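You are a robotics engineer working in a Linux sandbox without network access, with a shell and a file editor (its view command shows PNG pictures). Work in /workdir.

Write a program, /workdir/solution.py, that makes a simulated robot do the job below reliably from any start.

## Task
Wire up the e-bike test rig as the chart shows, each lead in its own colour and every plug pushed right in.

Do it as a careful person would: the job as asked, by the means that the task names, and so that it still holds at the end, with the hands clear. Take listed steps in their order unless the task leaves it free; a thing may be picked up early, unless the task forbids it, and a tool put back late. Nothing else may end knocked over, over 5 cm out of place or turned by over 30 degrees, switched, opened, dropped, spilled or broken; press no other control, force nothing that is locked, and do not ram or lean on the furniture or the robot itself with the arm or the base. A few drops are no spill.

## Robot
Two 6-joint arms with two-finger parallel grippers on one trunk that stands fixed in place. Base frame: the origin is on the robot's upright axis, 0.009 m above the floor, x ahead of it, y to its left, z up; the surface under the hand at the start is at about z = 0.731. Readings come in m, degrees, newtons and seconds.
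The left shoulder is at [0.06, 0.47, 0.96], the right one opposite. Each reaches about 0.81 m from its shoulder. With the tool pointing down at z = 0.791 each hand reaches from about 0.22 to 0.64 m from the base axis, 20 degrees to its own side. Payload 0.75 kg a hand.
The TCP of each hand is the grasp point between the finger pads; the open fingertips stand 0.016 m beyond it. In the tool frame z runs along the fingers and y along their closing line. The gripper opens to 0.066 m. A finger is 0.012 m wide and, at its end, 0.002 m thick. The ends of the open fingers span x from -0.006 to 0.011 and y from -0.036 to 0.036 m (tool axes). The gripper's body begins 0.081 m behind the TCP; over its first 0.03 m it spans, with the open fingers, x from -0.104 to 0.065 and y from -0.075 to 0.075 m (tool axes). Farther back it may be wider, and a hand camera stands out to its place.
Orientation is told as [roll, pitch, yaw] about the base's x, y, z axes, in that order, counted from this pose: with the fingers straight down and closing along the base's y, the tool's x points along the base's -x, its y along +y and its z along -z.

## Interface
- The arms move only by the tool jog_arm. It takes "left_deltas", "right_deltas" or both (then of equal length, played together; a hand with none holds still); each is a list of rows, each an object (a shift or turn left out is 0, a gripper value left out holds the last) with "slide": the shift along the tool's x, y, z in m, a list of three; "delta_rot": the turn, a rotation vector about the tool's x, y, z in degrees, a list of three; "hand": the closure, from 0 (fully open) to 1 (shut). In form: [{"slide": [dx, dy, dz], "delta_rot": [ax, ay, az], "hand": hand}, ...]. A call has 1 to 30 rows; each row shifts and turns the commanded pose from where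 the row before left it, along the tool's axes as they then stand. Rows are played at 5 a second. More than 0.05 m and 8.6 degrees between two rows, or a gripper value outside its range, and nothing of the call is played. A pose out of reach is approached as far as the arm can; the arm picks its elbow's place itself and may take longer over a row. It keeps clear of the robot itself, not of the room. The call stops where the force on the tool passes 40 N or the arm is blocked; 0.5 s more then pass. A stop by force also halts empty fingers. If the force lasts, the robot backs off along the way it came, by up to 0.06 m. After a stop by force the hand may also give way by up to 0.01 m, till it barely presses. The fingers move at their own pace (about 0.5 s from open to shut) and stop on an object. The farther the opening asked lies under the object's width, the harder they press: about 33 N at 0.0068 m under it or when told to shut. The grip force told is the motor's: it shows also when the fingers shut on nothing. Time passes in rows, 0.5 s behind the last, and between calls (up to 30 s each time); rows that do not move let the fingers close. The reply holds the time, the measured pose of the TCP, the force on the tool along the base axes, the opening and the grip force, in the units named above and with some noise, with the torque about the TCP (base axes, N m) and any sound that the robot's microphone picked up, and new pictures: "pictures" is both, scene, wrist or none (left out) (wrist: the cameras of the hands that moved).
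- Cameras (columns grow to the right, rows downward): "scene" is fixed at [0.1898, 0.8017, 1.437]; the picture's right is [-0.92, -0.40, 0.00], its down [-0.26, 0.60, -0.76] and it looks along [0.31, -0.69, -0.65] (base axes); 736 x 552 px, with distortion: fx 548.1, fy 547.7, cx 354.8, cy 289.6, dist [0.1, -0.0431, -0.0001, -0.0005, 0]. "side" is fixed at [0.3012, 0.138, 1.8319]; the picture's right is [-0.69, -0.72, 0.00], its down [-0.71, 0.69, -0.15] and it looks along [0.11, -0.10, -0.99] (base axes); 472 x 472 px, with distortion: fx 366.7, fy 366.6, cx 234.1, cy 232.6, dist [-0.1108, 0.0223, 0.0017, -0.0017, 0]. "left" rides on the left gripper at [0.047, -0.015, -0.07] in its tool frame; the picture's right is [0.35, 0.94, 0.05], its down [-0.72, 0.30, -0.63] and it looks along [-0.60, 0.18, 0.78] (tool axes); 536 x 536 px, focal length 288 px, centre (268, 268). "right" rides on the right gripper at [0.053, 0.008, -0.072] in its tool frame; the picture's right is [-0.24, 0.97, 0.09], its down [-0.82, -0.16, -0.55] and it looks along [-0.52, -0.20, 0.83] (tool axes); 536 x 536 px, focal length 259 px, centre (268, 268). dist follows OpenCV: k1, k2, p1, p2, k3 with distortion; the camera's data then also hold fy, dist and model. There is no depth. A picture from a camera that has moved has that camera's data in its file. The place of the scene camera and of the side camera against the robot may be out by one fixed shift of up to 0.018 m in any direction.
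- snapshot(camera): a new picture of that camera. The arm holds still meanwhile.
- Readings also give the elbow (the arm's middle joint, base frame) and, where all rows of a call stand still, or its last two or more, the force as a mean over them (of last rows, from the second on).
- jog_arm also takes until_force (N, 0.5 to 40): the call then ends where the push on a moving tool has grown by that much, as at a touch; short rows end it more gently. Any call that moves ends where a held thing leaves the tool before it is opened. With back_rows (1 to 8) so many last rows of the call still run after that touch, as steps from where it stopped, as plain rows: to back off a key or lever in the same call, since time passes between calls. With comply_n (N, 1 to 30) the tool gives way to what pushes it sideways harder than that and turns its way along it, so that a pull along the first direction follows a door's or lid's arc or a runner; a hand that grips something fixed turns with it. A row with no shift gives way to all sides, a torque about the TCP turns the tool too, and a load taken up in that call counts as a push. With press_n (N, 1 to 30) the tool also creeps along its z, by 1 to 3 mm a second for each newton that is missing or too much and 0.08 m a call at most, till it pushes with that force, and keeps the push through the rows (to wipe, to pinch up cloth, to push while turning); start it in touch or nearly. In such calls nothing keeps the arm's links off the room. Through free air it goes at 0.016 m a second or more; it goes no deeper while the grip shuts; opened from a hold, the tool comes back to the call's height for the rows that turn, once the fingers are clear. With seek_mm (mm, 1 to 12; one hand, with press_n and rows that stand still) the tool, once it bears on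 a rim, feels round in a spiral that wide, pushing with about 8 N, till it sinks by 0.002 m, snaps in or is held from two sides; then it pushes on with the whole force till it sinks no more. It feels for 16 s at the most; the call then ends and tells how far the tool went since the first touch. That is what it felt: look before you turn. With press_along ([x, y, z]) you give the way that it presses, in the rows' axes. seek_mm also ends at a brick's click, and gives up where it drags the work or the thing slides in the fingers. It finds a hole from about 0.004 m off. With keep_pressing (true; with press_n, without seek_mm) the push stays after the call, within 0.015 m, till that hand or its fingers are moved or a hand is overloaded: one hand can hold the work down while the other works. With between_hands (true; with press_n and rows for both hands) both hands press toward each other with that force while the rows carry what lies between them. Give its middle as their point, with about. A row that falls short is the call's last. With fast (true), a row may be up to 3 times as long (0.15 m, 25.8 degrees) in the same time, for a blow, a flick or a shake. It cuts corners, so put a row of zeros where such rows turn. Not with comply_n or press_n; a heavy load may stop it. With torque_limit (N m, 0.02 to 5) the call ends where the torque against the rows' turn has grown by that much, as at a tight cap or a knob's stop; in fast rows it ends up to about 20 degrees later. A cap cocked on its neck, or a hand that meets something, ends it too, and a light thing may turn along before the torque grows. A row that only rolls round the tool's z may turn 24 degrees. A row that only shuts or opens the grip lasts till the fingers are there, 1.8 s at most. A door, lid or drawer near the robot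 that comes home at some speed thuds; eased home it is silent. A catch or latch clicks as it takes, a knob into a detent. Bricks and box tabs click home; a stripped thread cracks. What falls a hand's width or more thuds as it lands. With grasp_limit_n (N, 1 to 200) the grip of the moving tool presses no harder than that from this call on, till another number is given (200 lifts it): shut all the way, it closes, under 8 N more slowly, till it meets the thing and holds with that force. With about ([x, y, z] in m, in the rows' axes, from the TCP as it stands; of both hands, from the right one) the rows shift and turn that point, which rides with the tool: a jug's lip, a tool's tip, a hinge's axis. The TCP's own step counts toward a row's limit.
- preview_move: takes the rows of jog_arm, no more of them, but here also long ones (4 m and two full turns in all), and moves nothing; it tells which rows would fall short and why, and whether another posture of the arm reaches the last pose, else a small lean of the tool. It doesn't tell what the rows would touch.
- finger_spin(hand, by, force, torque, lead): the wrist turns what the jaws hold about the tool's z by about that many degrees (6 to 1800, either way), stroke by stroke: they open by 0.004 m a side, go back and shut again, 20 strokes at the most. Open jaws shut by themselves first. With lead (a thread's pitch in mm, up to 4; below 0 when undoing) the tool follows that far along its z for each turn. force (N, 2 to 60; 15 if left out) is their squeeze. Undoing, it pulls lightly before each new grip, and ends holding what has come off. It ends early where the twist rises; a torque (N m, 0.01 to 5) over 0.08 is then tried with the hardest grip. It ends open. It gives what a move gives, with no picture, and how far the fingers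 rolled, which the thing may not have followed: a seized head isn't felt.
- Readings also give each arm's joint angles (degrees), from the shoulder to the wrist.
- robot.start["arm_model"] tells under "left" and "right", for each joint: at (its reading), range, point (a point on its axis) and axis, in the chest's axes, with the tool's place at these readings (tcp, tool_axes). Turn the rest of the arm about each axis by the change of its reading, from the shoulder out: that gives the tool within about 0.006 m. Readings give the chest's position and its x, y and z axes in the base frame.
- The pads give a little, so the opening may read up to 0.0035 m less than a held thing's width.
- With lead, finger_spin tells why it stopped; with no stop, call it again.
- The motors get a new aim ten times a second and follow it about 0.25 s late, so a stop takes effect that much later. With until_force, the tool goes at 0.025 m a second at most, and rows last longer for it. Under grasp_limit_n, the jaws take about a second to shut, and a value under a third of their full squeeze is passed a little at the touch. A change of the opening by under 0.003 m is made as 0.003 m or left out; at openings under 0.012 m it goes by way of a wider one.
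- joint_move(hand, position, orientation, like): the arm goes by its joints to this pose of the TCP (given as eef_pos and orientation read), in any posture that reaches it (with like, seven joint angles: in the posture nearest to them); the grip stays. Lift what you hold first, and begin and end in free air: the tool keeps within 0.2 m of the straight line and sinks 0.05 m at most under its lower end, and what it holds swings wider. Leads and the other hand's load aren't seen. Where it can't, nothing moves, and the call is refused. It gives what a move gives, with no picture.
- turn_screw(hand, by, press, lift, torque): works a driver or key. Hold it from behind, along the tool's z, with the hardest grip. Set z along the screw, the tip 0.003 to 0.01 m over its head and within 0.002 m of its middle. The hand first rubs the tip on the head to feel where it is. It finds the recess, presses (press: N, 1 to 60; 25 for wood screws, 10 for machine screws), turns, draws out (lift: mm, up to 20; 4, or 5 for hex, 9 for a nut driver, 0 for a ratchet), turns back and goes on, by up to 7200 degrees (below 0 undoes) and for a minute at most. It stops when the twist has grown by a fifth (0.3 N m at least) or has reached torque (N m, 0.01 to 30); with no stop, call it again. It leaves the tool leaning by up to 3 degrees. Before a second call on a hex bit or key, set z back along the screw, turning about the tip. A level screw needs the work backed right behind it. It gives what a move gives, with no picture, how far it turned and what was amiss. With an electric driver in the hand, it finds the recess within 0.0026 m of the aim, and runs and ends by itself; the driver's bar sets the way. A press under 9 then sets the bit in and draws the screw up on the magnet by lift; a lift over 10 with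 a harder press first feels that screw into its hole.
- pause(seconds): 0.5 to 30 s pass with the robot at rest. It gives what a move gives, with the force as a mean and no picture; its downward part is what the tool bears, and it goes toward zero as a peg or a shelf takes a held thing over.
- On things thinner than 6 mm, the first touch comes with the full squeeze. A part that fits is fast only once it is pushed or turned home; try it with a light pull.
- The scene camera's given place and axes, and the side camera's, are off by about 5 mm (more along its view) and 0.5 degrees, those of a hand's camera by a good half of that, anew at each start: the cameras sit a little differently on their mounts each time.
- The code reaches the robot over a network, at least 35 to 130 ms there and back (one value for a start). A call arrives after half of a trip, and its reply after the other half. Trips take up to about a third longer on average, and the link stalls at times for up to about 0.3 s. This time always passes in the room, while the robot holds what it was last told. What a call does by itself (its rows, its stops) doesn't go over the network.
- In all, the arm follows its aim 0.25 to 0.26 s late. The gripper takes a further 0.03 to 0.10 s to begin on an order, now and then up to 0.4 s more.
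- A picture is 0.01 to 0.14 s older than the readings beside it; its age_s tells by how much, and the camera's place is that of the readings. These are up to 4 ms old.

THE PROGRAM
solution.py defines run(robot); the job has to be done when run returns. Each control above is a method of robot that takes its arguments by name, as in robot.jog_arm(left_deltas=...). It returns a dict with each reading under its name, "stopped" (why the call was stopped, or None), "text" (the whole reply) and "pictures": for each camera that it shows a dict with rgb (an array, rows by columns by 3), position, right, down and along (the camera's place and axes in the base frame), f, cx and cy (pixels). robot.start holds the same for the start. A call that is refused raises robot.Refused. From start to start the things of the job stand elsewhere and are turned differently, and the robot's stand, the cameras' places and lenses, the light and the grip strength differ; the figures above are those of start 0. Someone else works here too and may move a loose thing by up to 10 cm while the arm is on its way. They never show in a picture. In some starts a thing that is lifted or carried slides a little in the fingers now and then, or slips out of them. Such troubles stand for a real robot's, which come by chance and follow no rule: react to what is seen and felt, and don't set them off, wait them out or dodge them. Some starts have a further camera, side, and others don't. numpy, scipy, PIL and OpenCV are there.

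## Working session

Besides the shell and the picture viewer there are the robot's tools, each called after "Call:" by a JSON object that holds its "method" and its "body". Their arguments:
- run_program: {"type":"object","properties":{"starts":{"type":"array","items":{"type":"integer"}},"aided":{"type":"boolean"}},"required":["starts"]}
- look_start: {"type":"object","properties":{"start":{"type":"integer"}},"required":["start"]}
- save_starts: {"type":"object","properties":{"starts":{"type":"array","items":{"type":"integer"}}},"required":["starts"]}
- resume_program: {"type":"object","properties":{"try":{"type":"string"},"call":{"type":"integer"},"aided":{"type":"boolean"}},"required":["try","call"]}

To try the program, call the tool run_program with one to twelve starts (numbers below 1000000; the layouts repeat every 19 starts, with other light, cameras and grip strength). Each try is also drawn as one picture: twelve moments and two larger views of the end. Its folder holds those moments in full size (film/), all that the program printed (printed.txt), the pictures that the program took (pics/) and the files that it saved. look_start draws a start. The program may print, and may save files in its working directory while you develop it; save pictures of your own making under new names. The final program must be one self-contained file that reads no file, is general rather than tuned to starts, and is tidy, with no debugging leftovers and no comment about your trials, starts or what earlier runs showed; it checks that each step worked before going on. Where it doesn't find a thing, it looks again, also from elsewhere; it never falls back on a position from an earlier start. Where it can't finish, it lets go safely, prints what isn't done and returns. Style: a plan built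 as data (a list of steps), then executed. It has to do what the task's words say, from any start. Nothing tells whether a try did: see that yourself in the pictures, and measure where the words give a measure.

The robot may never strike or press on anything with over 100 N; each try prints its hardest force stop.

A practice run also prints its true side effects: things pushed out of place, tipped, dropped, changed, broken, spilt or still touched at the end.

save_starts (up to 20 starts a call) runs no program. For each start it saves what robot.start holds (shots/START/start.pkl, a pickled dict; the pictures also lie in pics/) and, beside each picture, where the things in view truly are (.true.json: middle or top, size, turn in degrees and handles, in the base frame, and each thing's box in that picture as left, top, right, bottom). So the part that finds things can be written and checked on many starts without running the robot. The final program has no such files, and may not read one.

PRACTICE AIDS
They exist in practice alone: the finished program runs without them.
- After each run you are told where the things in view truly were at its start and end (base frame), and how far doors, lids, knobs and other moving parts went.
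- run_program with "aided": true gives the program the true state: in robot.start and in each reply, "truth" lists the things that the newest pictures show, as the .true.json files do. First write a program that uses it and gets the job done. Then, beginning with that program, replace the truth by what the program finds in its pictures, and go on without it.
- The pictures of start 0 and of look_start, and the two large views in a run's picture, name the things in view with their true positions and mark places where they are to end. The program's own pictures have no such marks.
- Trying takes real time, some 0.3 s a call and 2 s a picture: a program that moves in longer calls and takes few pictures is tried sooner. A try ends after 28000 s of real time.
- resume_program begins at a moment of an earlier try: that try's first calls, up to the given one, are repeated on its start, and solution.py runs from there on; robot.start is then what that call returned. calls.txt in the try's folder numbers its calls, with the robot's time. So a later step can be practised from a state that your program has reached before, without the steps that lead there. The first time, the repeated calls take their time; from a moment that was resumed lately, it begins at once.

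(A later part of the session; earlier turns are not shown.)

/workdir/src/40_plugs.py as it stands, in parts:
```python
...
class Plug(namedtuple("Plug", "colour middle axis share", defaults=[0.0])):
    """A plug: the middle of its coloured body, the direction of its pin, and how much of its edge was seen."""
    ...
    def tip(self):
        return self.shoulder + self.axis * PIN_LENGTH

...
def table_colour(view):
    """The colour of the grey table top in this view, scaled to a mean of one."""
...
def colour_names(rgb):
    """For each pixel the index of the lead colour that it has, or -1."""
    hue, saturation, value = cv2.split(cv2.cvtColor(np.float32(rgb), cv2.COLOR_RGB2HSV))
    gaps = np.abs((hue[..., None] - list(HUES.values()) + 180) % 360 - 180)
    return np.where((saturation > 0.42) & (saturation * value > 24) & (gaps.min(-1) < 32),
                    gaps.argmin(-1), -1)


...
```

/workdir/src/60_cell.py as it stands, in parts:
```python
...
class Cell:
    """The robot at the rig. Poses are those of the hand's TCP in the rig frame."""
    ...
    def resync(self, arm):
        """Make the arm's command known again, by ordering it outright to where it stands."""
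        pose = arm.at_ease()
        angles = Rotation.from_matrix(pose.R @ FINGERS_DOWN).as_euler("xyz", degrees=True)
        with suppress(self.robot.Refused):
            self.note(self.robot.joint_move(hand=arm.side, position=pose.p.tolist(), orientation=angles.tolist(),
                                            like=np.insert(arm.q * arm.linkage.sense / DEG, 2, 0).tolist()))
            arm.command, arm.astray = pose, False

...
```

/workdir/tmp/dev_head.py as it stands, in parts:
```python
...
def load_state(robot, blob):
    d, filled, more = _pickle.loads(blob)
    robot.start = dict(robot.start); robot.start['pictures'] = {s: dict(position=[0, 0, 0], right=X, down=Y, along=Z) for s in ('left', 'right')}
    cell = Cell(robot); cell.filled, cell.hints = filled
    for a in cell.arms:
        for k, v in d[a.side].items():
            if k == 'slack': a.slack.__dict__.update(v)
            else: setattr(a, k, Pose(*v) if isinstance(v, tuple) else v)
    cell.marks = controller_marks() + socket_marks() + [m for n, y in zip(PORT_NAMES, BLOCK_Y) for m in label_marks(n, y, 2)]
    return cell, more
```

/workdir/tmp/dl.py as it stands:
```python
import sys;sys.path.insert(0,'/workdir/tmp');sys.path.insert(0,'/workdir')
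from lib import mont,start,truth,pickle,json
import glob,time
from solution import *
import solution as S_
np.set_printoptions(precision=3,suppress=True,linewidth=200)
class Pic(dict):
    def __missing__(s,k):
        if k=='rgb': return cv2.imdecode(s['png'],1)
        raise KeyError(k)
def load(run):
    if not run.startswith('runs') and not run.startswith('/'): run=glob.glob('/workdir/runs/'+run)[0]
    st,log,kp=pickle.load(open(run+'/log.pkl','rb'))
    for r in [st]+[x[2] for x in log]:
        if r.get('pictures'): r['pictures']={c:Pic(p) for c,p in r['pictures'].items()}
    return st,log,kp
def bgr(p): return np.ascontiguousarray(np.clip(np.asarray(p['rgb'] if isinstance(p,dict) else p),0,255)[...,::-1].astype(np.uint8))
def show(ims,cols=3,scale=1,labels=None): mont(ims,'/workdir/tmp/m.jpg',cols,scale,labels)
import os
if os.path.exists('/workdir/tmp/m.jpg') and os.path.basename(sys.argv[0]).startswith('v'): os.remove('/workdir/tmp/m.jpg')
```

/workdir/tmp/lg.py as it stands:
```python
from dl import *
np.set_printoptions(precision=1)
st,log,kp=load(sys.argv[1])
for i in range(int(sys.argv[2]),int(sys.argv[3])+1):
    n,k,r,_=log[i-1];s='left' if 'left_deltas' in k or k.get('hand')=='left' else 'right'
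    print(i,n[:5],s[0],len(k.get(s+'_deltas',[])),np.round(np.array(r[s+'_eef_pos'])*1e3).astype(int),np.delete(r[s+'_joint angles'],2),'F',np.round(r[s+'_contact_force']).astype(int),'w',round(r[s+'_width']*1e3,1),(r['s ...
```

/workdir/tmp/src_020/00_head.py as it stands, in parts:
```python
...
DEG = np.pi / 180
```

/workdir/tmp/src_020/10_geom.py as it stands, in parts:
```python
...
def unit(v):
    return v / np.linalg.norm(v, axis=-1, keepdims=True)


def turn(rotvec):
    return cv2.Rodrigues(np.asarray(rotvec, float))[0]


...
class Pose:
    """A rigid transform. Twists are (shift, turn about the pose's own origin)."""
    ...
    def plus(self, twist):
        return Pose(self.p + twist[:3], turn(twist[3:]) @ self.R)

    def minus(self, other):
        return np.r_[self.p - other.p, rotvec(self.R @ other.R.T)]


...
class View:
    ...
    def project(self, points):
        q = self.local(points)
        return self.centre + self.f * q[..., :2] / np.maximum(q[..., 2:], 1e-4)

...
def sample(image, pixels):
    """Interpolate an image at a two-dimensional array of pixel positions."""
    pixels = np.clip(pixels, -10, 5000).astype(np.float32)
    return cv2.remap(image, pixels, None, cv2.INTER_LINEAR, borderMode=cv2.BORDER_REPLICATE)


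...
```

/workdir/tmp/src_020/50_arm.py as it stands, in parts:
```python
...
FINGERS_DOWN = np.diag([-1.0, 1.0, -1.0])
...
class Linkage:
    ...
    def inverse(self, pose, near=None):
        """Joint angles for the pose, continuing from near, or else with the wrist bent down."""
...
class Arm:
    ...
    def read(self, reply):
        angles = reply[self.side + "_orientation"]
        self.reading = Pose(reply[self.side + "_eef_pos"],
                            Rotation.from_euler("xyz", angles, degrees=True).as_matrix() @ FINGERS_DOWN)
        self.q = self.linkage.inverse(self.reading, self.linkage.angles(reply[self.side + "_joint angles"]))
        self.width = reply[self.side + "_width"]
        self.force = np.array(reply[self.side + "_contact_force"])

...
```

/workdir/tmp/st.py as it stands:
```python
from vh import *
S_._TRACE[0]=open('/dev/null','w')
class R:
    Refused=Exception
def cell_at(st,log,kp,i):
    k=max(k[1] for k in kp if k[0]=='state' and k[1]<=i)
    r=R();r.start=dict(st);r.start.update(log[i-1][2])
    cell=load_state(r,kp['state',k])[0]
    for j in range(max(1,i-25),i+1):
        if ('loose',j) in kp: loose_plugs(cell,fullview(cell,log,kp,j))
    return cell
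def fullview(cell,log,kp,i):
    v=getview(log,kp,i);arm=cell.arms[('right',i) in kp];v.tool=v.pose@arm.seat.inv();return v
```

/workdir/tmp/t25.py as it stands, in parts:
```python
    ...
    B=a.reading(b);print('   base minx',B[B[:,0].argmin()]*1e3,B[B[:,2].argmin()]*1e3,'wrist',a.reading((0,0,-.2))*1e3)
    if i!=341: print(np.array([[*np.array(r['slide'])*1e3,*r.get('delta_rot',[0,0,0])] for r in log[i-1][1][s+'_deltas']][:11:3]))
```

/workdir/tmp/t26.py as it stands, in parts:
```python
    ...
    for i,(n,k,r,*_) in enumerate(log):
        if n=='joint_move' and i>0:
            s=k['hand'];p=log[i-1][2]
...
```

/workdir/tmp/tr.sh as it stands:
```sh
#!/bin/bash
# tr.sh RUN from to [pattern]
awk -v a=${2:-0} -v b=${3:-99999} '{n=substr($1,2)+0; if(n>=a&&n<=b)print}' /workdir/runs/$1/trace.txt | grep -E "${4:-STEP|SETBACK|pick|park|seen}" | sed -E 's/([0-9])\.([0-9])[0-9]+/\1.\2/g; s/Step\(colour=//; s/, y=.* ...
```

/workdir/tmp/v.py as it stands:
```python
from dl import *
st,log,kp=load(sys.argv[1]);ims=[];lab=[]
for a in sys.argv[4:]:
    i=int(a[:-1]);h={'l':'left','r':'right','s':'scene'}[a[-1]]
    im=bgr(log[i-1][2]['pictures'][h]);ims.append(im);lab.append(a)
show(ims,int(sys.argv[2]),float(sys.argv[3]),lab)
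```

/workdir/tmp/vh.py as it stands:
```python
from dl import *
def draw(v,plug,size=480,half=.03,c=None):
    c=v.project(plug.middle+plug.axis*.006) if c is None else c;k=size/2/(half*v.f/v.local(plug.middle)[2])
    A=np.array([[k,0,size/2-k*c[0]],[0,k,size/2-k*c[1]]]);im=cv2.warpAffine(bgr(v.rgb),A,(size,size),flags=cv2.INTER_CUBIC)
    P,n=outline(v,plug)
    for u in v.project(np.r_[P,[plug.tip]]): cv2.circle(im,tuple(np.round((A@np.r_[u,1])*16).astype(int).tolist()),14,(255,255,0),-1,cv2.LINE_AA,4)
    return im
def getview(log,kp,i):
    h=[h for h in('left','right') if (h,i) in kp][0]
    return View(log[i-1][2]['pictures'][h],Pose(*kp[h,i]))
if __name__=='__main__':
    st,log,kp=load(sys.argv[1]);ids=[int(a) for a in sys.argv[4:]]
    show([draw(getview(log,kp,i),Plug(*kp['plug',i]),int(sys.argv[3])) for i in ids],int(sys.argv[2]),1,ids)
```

View /workdir/tmp/m1.jpg

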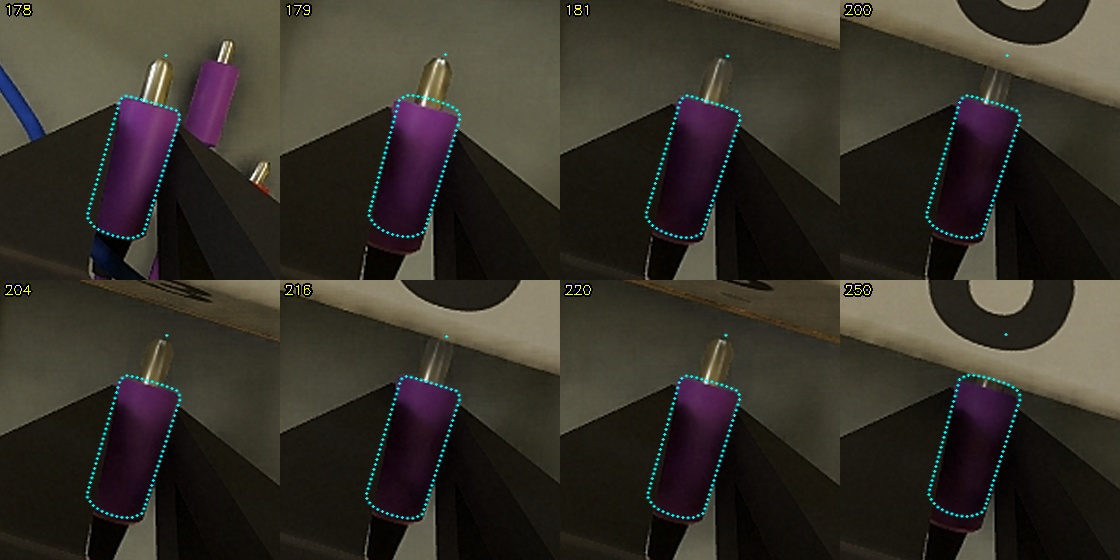

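View /workdir/tmp/m.jpg

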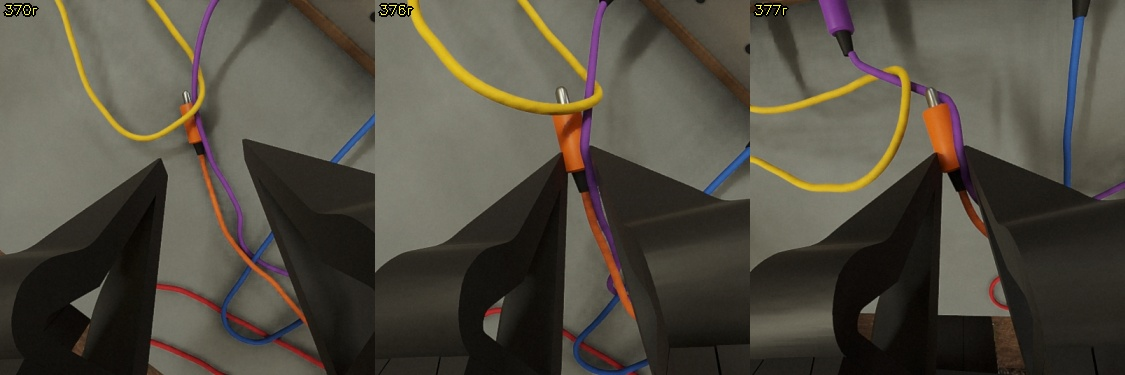

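```bash
cd /workdir/tmp && cat t24.py; timeout 550 python3 t24.py 2>&1 | head -60; cat t22.py; nproc
```

```text
from vh import *
np.set_printoptions(precision=2)
for d in sorted(glob.glob('/workdir/runs/020*'))+sorted(glob.glob('/workdir/runs/015*'))[1:]:
    st,log,kp=load(d)
    for side in ('left','right'):
        W=[];W2=[];Hs={c:[] for c in COLOURS};Hr={c:[] for c in COLOURS}
        for (k,i) in kp:
            if k in('loose','plug') and (side,i) in kp:
                v=getview(log,kp,i);w=table_colour(v);(W if k=='loose' else W2).append(w)
                for p in (kp[k,i] if k=='loose' else [kp[k,i]]):
                    p=Plug(*p);b=sample(v.rgb,v.project(p.middle+np.outer(np.linspace(-.01,.01,15),p.axis))[None])
                    for HH,ww in((Hs,w),(Hr,1)):
                        h=cv2.cvtColor(np.float32(b/ww),cv2.COLOR_RGB2HSV)[0,:,0];HH[p.colour].append(np.median((h-HUES[p.colour]+180)%360-180)+HUES[p.colour])
        if W: print(d[-7:],side[0],np.mean(W,0),np.std(W,0),np.std(W2,0) if W2 else '',*[f'{c[0]} {np.percentile(Hs[c],5):.0f}-{np.percentile(Hs[c],95):.0f}({np.percentile(Hr[c],5):.0f}-{np.percentile(Hr[c],95):.0f})' for c in COLOURS if Hs[c]])
_start0 l [1.06 1.1  0.84] [0.02 0.01 0.02] [0.01 0.02 0.03] r 2-10(8-10) o 22-27(25-30) y 46-51(47-54) g 135-148(125-133) b 227-230(220-224) p 271-306(290-327)
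_start0 r [1.15 1.09 0.76] [0.01 0.   0.01] [0.01 0.   0.01] r 3-8(8-10) o 21-28(24-28) y 50-50(48-48) b 230-231(224-225) p 268-276(301-315)
start20 l [1.16 1.01 0.83] [0.01 0.   0.01] [0.01 0.   0.01] r -6--4(-2-0) o 18-23(17-21) y 39-49(33-42) g 120-124(108-114) b 220-224(217-221) p 268-391(295-391)
start20 r [1.05 0.99 0.96] [0. 0. 0.]  r -2--2(-2--1) o 15-22(14-21) y 49-53(46-48) p 272-276(278-283)
start38 l [1.08 1.06 0.85] [0.01 0.   0.01] [0.01 0.01 0.01] r 8-9(9-9) o 24-28(24-28) y 47-50(47-49) g 127-133(118-125) b 227-229(222-226) p 277-299(297-321)
_start7 l [1.03 1.06 0.91] [0. 0. 0.] [0.01 0.   0.01] r 5-6(7-8) o 25-29(26-31) y 49-52(50-54) g 128-131(118-125) b 222-223(216-216)
_start7 r [1.04 1.03 0.92] [0. 0. 0.] [0.01 0.   0.01] r -1-0(1-2) o 20-25(20-26) y 48-49(48-49) g 125-126(121-122) b 219-223(216-219) p 277-284(288-296)
start13 l [1.09 1.   0.91] [0. 0. 0.] [0. 0. 0.] o 26-27(24-25) y 50-52(45-47) g 126-128(110-115) b 219-220(218-220)
start13 r [1.06 1.05 0.89] [0. 0. 0.] [0.01 0.   0.01] r 2-3(4-5) o 25-29(28-31) y 47-54(46-53) g 128-131(118-124) b 221-224(216-219) p 274-279(290-293)
_start3 l [1.1  1.03 0.86] [0.01 0.   0.01] [0.01 0.   0.01] r -6--3(-2-0) o 18-21(17-21) y 43-47(40-44) g 103-124(100-116) b 222-224(219-220)
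_start3 r [1.15 0.99 0.86] [0.01 0.   0.01] [0.01 0.   0.01] r -7--5(-3--1) o 17-21(16-19) y 37-48(31-40) g 118-123(105-113) b 222-223(220-222) p 269-281(295-308)
_start4 l [1.09 0.99 0.92] [0.01 0.   0.01] [0.01 0.   0.01] r -4--1(-2-1) o 19-25(17-23) y 43-50(38-44) g 117-126(112-119) b 218-220(217-220) p 273-282(291-301)
_start4 r [1.01 1.02 0.97] [0.01 0.   0.01] [0.01 0.   0.02] r 2-2(2-3) o 21-27(21-27) y 50-51(51-52) b 222-222(221-221) p 271-286(276-290)
from vh import *
import re
S_._TRACE[0]=open('/dev/null','w')
ims=[];lab=[]
for d in sorted(glob.glob('/workdir/runs/020*')):
    ids=sorted({int(l.split()[0][1:]) for l in open(d+'/trace.txt') if ' chart ' in l})
    st,log,kp=load(d)
    for i in ids:
        v=getview(log,kp,i);ims.append(bgr(v.rgb));lab.append(d[-7:]+f'#{i}')
show(ims,2,1,lab)
2
```

```bash
cd /workdir/tmp && cat > t27.py <<'E'
from vh import *
res=[]
for d in sorted(glob.glob('/workdir/runs/01[5-8]*'))+sorted(glob.glob('/workdir/runs/020*')):
    st,log,kp=load(d)
    for (k,i) in kp:
        if k=='plug':
            side='left' if ('left',i) in kp else 'right'
            if log[i-1][2][side+'_width']>0.015: continue
            v=getview(log,kp,i);p=Plug(*kp[k,i])
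            if p.tip[0]>-0.02: continue
            sd=unit(np.cross(p.axis,p.middle-v.pose.p))
            a,b=np.meshgrid(np.linspace(.002,.008,7),np.linspace(-.002,.002,5))
            rgb=sample(v.rgb,v.project(p.shoulder+a[...,None]*p.axis+b[...,None]*sd))/table_colour(v)
            n=colour_names(rgb)
            res.append((np.mean(n>=0),d[-10:].replace('start',''),i,draw(v,p,200,.035)))
res.sort(key=lambda r:-r[0]);print(len(res),[round(r[0],2) for r in res[:40]])
show([r[3] for r in res[:18]],6,1,[f'{r[1]}#{r[2]} {r[0]:.2f}' for r in res[:18]])
E
python3 t27.py
```

```text
232 [np.float64(0.86), np.float64(0.6), np.float64(0.49), np.float64(0.4), np.float64(0.4), np.float64(0.37), np.float64(0.37), np.float64(0.34), np.float64(0.31), np.float64(0.29), np.float64(0.26), np.float64(0.26), np.float64(0.2), np.float64(0.2), np.float64(0.2), np.float64(0.2), np.float64(0.2), np.float64(0.17), np.float64(0.17), np.float64(0.17), np.float64(0.17), np.float64(0.17), np.float64(0.17), np.float64(0.14), np.float64(0.14), np.float64(0.14), np.float64(0.14), np.float64(0.14), np.float64(0.14), np.float64(0.11), np.float64(0.11), np.float64(0.11), np.float64(0.11), np.float64(0.11), np.float64(0.11), np.float64(0.11), np.float64(0.09), np.float64(0.09), np.float64(0.09), np.float64(0.09)]
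```

View /workdir/tmp/m.jpg

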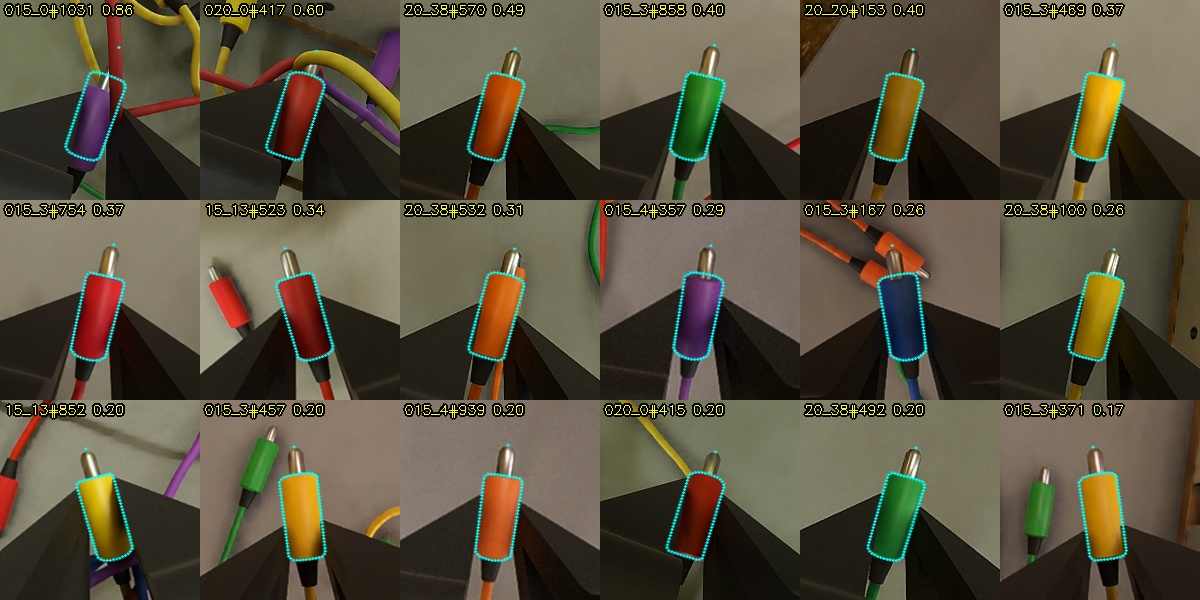

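```bash
cd /workdir/tmp && cat t25.py; cat > t28.py <<'E'
from st import *
np.set_printoptions(precision=1)
def replay(run,i):
    st,log,kp=load(run);cell=Cell(type('R',(),{'start':st}))
    n,k,r,_=log[i-1];s='left' if 'left_deltas' in k else 'right';arm=cell.arms[s=='right']
    # reconstruct the command
    cmd=arm.reading
    for j in range(i):
        n,k,r,_=log[j]
        if j==i-1: q=arm.q.copy();print('before',q/DEG,'t',log[j-1][2]['time'],r['time'],k.get('fast'))
        if n=='joint_move' and k['hand']==s: cmd=Pose(k['position'],Rotation.from_euler('xyz',k['orientation'],degrees=True).as_matrix()@FINGERS_DOWN)
        for m,row in enumerate(k.get(s+'_deltas',[])):
            cmd=cmd@Pose(row.get('slide',(0,0,0)),turn(np.array(row.get('delta_rot',(0,0,0)))*DEG))
            if j==i-1: q=arm.linkage.inverse(cmd,q);print(m+1,np.round(q/DEG).astype(int),end='; ')
        arm.read(r)
        if r['stopped'] and s+'_deltas' in k: cmd=arm.reading
    print('\nafter',arm.q/DEG,[l for l in r['text'].split('\n') if 'row' in l])
for a in sys.argv[1:]:
    run,i=a.split('#');replay(run,int(i))
E
python3 t28.py 020_start0#384 020_start0#492 020_start20#341 020_start20#342 020_start20#345
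```

```text
from st import *
np.set_printoptions(precision=0)
def armat(st,log,kp,i,s):
    k=max(k[1] for k in kp if k[0]=='state' and k[1]<=i);r=R();r.start=dict(st);r.start.update(log[i-1][2])
    cell=load_state(r,kp['state',k])[0];return cell.arms[s=='right']
if __name__=='__main__':
  for run,i,s in (('020_start20',341,'left'),('020_start20',342,'left'),('020_start20',345,'left'),('020_start7',387,'right')):
    st,log,kp=load(run);a=armat(st,log,kp,i,s);f,b=hand_points(a.width)
    B=a.tool(b);print(run,i,'tcp',a.tool.p*1e3,'z',a.tool.R[:,2]*100,'x',a.tool.R[:,0]*100,'clear',round(clearance(a.tool,a.width)*1e3),'low',B[B[:,2].argmin()]*1e3)
    B=a.reading(b);print('   base minx',B[B[:,0].argmin()]*1e3,B[B[:,2].argmin()]*1e3,'wrist',a.reading((0,0,-.2))*1e3)
    if i!=341: print(np.array([[*np.array(r['slide'])*1e3,*r.get('delta_rot',[0,0,0])] for r in log[i-1][1][s+'_deltas']][:11:3]))
before [-36.1  34.9  91.6 148.4 -37.4  62.9] t 510.3 513.4 False
1 [-35  32  94 141 -35  67]; 2 [-34  32  97 133 -32  71]; 3 [-33  31  99 125 -30  74]; 4 [-33  31 102 118 -27  78]; 5 [-32  30 104 110 -24  82]; 6 [-32  30 106 103 -21  86]; 7 [-33  30 107  95 -19  90]; 8 [-33  29 109  87 -16  94]; 9 [-35  29 109  83 -11  96]; 10 [-37  29 109  82  -4  97]; 11 [-40  30 108  83   3  96]; 12 [-42  30 107  82  10  97]; 13 [-44  31 106  78  16  99]; 14 [-44  32 104  70  19 103]; 15 [-44  32 102  62  22 106]; 16 [-44  33 100  55  25 110]; 17 [-44  33  97  47  28 114]; 18 [-43  34  95  39  31 118]; 19 [-42  35  92  32  34 122]; 20 [-40  35  89  24  37 126]; 21 [-38  36  87  17  40 129]; 22 [-38  36  87  17  40 129]; 23 [-38  36  87  17  40 129]; 
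after [-38.9  30.5 109.2  47.6   0.1 130.3] ["left hand out of reach, approached as far as the arm can: row 11 (row 11: the arm can't take that pose from this posture; short by 0.003 m and 3.0 degrees)"]
before [ -40.8   36.1   93.3 -141.   -29.4  -74.8] t 663.1 666.8 False
1 [ -41   34   95 -137  -28  -74]; 2 [ -42   33   97 -133  -27  -72]; 3 [ -42   33   99 -128  -26  -71]; 4 [ -42   32  101 -124  -25  -70]; 5 [ -42   31  103 -119  -23  -69]; 6 [ -42   31  105 -114  -22  -68]; 7 [ -41   30  107 -110  -21  -66]; 8 [ -41   29  109 -105  -19  -65]; 9 [ -41   28  110 -101  -18  -64]; 10 [-41  28 112 -96 -17 -63]; 11 [-40  27 113 -91 -16 -61]; 12 [-39  26 115 -86 -13 -60]; 13 [-37  25 116 -85  -7 -60]; 14 [-34  25 116 -86   0 -59]; 15 [-31  26 115 -86   7 -59]; 16 [-28  26 115 -84  14 -60]; 17 [-26  27 114 -80  20 -58]; 18 [-24  27 113 -75  26 -57]; 19 [-22  28 111 -71  31 -56]; 20 [-21  29 110 -67  36 -55]; 21 [-20  30 107 -63  41 -54]; 22 [-19  31 105 -59  46 -53]; 23 [-19  33 102 -55  51 -52]; 24 [-18  34  99 -51  55 -51]; 25 [-18  35  96 -47  60 -50]; 26 [-19  37  93 -44  64 -49]; 27 [-20  38  90 -40  68 -48]; 28 [-20  39  86 -37  72 -47]; 29 [-21  41  83 -33  77 -46]; 30 [-22  42  79 -30  81 -45]; 
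after [-34.7  25.8 115.3 -79.9  -0.9 -65.6] ["left hand out of reach, approached as far as the arm can: row 15 (row 15: the arm can't take that pose from this posture; short by 0.003 m and 5.0 degrees)"]
before [-22.   48.8  62.7   5.2  98.8  -4.3] t 558.3 566.7 False
1 [-24  45  65   9  96  -3]; 2 [-26  44  67  12  92  -2]; 3 [-29  42  70  15  88   0]; 4 [-31  41  73  18  85   1]; 5 [-33  39  76  21  82   2]; 6 [-34  38  78  24  78   3]; 7 [-36  37  81  27  75   4]; 8 [-38  36  84  30  72   5]; 9 [-39  34  86  33  68   7]; 10 [-40  33  89  37  65   8]; 11 [-42  32  91  40  61   9]; 12 [-43  31  94  43  58  10]; 13 [-44  30  96  46  54  12]; 14 [-44  29  99  49  51  13]; 15 [-45  28 101  52  47  14]; 16 [-45  28 103  56  43  15]; 17 [-45  27 105  59  40  17]; 18 [-45  26 106  63  36  18]; 19 [-45  25 108  66  32  19]; 20 [-45  25 109  70  28  21]; 21 [-44  25 110  74  24  22]; 22 [-43  24 111  77  20  24]; 23 [-43  24 111  81  15  25]; 24 [-41  24 111  83   9  26]; 25 [-39  25 110  83   2  25]; 26 [-37  26 110  82  -5  26]; 27 [-35  27 109  82 -12  26]; 28 [-34  28 107  85 -16  27]; 29 [-34  29 106  89 -18  28]; 30 [-34  30 104  93 -20  30]; 
after [-28.2  31.  104.8  93.7 -18.2  29. ] []
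before [-28.2  31.  104.8  93.7 -18.2  29. ] t 566.7 568.4 False
1 [-34  31 102  97 -22  31]; 2 [-34  32 100 101 -24  33]; 3 [-34  34  97 104 -26  34]; 4 [-35  35  95 108 -29  36]; 5 [-35  36  92 112 -31  37]; 6 [-35  37  89 116 -33  39]; 7 [-36  38  87 119 -35  40]; 8 [-36  39  84 123 -37  41]; 9 [-37  41  80 126 -39  43]; 10 [-38  42  77 130 -41  44]; 11 [-38  43  74 134 -43  46]; 12 [-39  45  70 137 -45  47]; 13 [-40  46  67 141 -47  48]; 14 [-41  48  63 144 -49  50]; 15 [-42  49  59 148 -51  51]; 16 [-43  51  56 152 -53  53]; 17 [-44  52  52 155 -55  54]; 18 [-46  54  47 159 -57  56]; 19 [-46  54  47 159 -57  56]; 
after [-26.   36.   96.  107.4 -26.3  34.6] ['stopped in row 6 (left hand): the arm was blocked; the commanded pose is now the measured one']
before [-26.1  35.8  96.  106.5 -25.8  35.2] t 570.3 574.3 False
1 [-27  37  93 110 -28  37]; 2 [-28  37  91 113 -30  38]; 3 [-29  38  89 117 -32  39]; 4 [-30  39  86 120 -34  40]; 5 [-31  40  84 123 -36  42]; 6 [-32  41  81 126 -38  43]; 7 [-33  42  78 130 -40  44]; 8 [-34  43  75 133 -42  45]; 9 [-35  44  72 136 -43  47]; 10 [-37  45  69 139 -45  48]; 11 [-38  47  66 143 -47  49]; 12 [-39  48  63 146 -49  50]; 13 [-41  49  59 149 -51  52]; 14 [-42  51  55 152 -53  53]; 15 [-44  52  51 156 -55  54]; 16 [-46  54  47 159 -57  56]; 17 [-46  54  47 159 -57  56]; 
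after [-25.4  42.6  77.6 133.4 -39.9  42.3] ['stopped in row 10 (left hand): the arm was blocked; the commanded pose is now the measured one']
```

```bash
cd /workdir/tmp && ./tr.sh 020_start20 330 352 "STEP|SETBACK|pick|park|loose|grasp|!!" 230 20; python3 lg.py 020_start20 339 348; python3 v.py 020_start20 3 0.8 334l 340l 349l
```

```text
#330 loose orange(-222,35,-29.4,-160,-0,100%) purple(-169,-107,-31.7,-90,-0,94%)
#331 loose purple(-169,-106,-29.6,-91,0,100%)
#332 loose orange(-222,34,-30.8,-160,-0,97%) orange(-212,141,-30.3,152,0,92%)
#332 SETBACK no hand can take the plug where it lies
#332 STEP 'orange', 'THROTTLE'
#333 loose orange(-222,34,-30.7,-160,-0,99%) orange(-212,140,-28.7,152,-0,92%)
#333 pick 45.8 left [-211.6 140.1 -28.6] 151.9 [25.0 -10.0 -60.0] False [-23.7 50.3 56.9 8.4 101.7 1.8]
#334 loose orange(-212,141,-29.8,152,0,92%) orange(-222,34,-29.5,-160,0,90%)
#339 grasp -60.0 20.0 3.0
#342 !! 568.4 stopped in row 6 (left hand): the arm was blocked; the commanded pose is now the measured one
#342 SETBACK a move was cut short (stopped in row 6 (left hand): the arm was blocked; the commanded pose is now the measured one)
#345 !! 574.3 stopped in row 10 (left hand): the arm was blocked; the commanded pose is now the measured one
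#347 STEP 'orange', 'THROTTLE'
#349 loose orange(-83,-63,-27.2,102,-0,97%)
#350 loose
#351 loose orange(-83,-57,-30.8,106,-0,92%) purple(-187,-123,-29.5,-116,-0,61%) yellow(-2,-452,-29.0,6,0,53%)
339 jog_a l 2 [464 325 771] [22.2 51.8 69.4 -5.1 89.1  5.7] F [-1  0  4] w 3.0 
340 jog_a l 8 [478 320 830] [22.  48.9 62.7 -5.3 98.8  4.3] F [ 0  0 -3] w 3.0 
341 jog_a l 30 [510 158 833] [ 28.2  31.  104.7 -93.9 -18.2 -28.8] F [ 6 12 -1] w 3.6 
342 jog_a l 19 [529 148 827] [  26.    36.1   96.  -107.3  -26.2  -34.7] F [ 3 -1 -2] w 3.5 row 6 (left hand): the arm was blocked;
343 jog_a l 1 [529 148 829] [  26.    35.8   96.2 -107.   -26.1  -34.9] F [ 3  1 -3] w 3.5 
344 jog_a l 2 [531 147 830] [  26.1   35.8   96.  -106.3  -25.8  -35.4] F [ 2  2 -3] w 3.5 
345 jog_a l 17 [556 131 836] [  25.4   42.6   77.8 -133.2  -39.8  -42.5] F [ 5 -2 -2] w 3.6 row 10 (left hand): the arm was blocked
346 jog_a l 1 [556 131 837] [  25.4   42.4   77.9 -132.9  -39.7  -42.6] F [ 2  1 -4] w 3.6 
347 jog_a l 1 [555 127 840] [  25.8   42.2   78.  -132.7  -39.7  -43.2] F [ 4 -2 -3] w 23.7 
348 joint l 0 [554 128 839] [  25.8   42.2   78.  -133.1  -39.7  -42.6] F [3 0 0] w 23.7 
```

View /workdir/tmp/m.jpg

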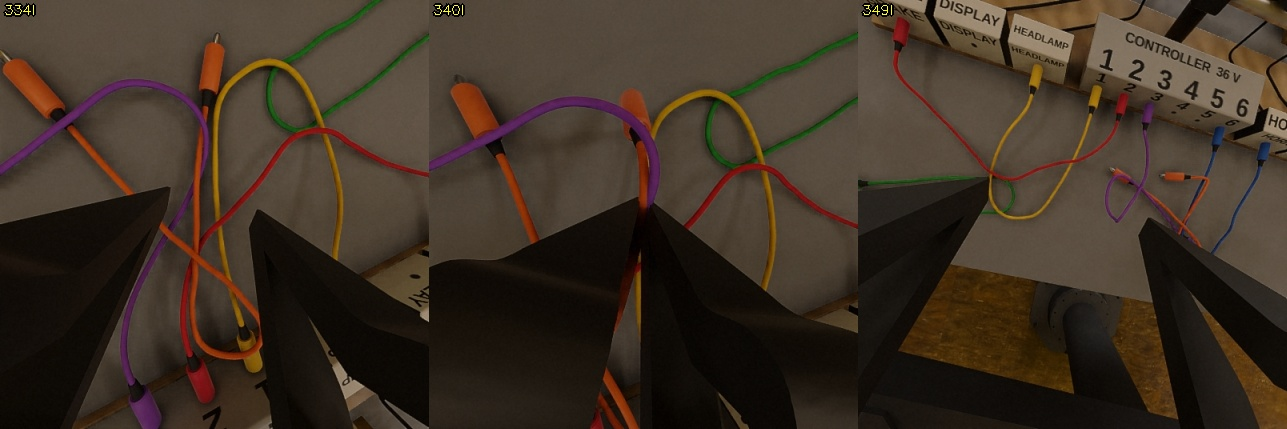

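```bash
cd /workdir/tmp && cat > t29.py <<'E'
from st import *
out=[]
for run in sorted(glob.glob('/workdir/runs/01[4-9]*'))+sorted(glob.glob('/workdir/runs/02*')):
    if len(sys.argv)>1 and run.split('/')[-1]<sys.argv[1]: continue
    try: st,log,kp=pickle.load(open(run+'/log.pkl','rb'));cell=Cell(type('R',(),{'start':{**st,'pictures':{s:dict(position=[0,0,0],right=X,down=Y,along=Z) for s in('left','right')}}}))
    except Exception as e: print(run,e);continue
    for arm in cell.arms:
        s=arm.side;cmd=arm.reading
        for j,(n,k,r,_) in enumerate(log):
            q=arm.q.copy()
            if n=='joint_move' and k['hand']==s: cmd=Pose(k['position'],Rotation.from_euler('xyz',k['orientation'],degrees=True).as_matrix()@FINGERS_DOWN)
            for m,row in enumerate(k.get(s+'_deltas',[])):
                c0=cmd;cmd=cmd@Pose(row.get('slide',(0,0,0)),turn(np.array(row.get('delta_rot',(0,0,0)))*DEG))
                q0=q;q=arm.linkage.inverse(cmd,q)
                if q0[4]*q[4]<0:
                    mn=min(abs(arm.linkage.inverse(c0.plus(cmd.minus(c0)*t))[4]) for t in np.linspace(0,1,200))
                    out.append((round(abs(q0[4])/abs(q[4]-q0[4]),2),round(abs(q[4]-q0[4])/DEG),round(mn/DEG,2),'FAIL' if 'out of reach' in r['text'] else '',run[-11:]+f'#{j+1}'))
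            arm.read(r)
            if (r['stopped'] or 'out of reach' in r['text']) and s+'_deltas' in k: cmd=arm.reading
out.sort();print(len(out));print(*[f'{a}/{b}/{c}{d and " "+d+" "+e}' for a,b,c,d,e in out],sep='  ')
E
python3 t29.py | cut -c1-4000
```

```text
81
0.02/7/0.0  0.02/7/0.01  0.04/10/0.02  0.05/8/0.08  0.06/8/0.1  0.07/8/0.1  0.08/8/0.12  0.08/17/0.02  0.08/18/0.04  0.1/11/0.81 FAIL /015_start4#1227  0.11/8/0.13  0.12/11/0.85 FAIL /015_start4#1225  0.14/11/1.07 FAIL /015_start4#1223  0.15/13/0.02  0.16/8/0.05  0.16/10/0.04  0.17/2/0.05  0.17/26/1.84 FAIL /015_start0#806  0.18/5/0.11  0.2/20/0.05  0.2/22/3.07 FAIL /015_start4#1212  0.21/4/0.06  0.24/7/0.01  0.24/24/0.05  0.25/7/0.07  0.26/23/1.55 FAIL 015_start13#405  0.27/7/0.06  0.29/5/0.1  0.29/7/0.05  0.3/5/0.09  0.33/20/0.05  0.34/7/0.03  0.36/5/0.15  0.36/20/0.04  0.36/20/0.21  0.37/5/0.11  0.42/10/0.12  0.46/7/0.04  0.47/2/0.03  0.47/4/0.08  0.47/8/0.0  0.47/21/0.12  0.48/20/0.09  0.49/7/0.06  0.49/21/0.18  0.5/5/0.08  0.5/8/0.01  0.52/7/0.08  0.53/8/0.11  0.53/21/0.16  0.54/21/0.41  0.55/22/0.18  0.56/7/0.05 FAIL /020_start0#384  0.57/7/0.1  0.58/0/0.05  0.58/22/2.16 FAIL /015_start3#719  0.62/21/0.05  0.65/4/0.1  0.66/7/0.06  0.67/0/0.0  0.69/21/0.02  0.69/21/0.05  0.7/5/0.04  0.7/21/0.12  0.77/21/0.06  0.78/3/0.06  0.78/5/0.06  0.78/18/0.1  0.79/6/0.08  0.79/18/0.05  0.81/6/0.09  0.86/7/0.05  0.89/19/1.29 FAIL /015_start4#1221  0.93/7/0.09  0.94/13/0.07  0.95/5/0.01  0.95/7/0.01  0.95/16/0.06  0.96/4/0.01  0.97/7/0.02 FAIL /020_start0#492  1.0/18/0.04
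```

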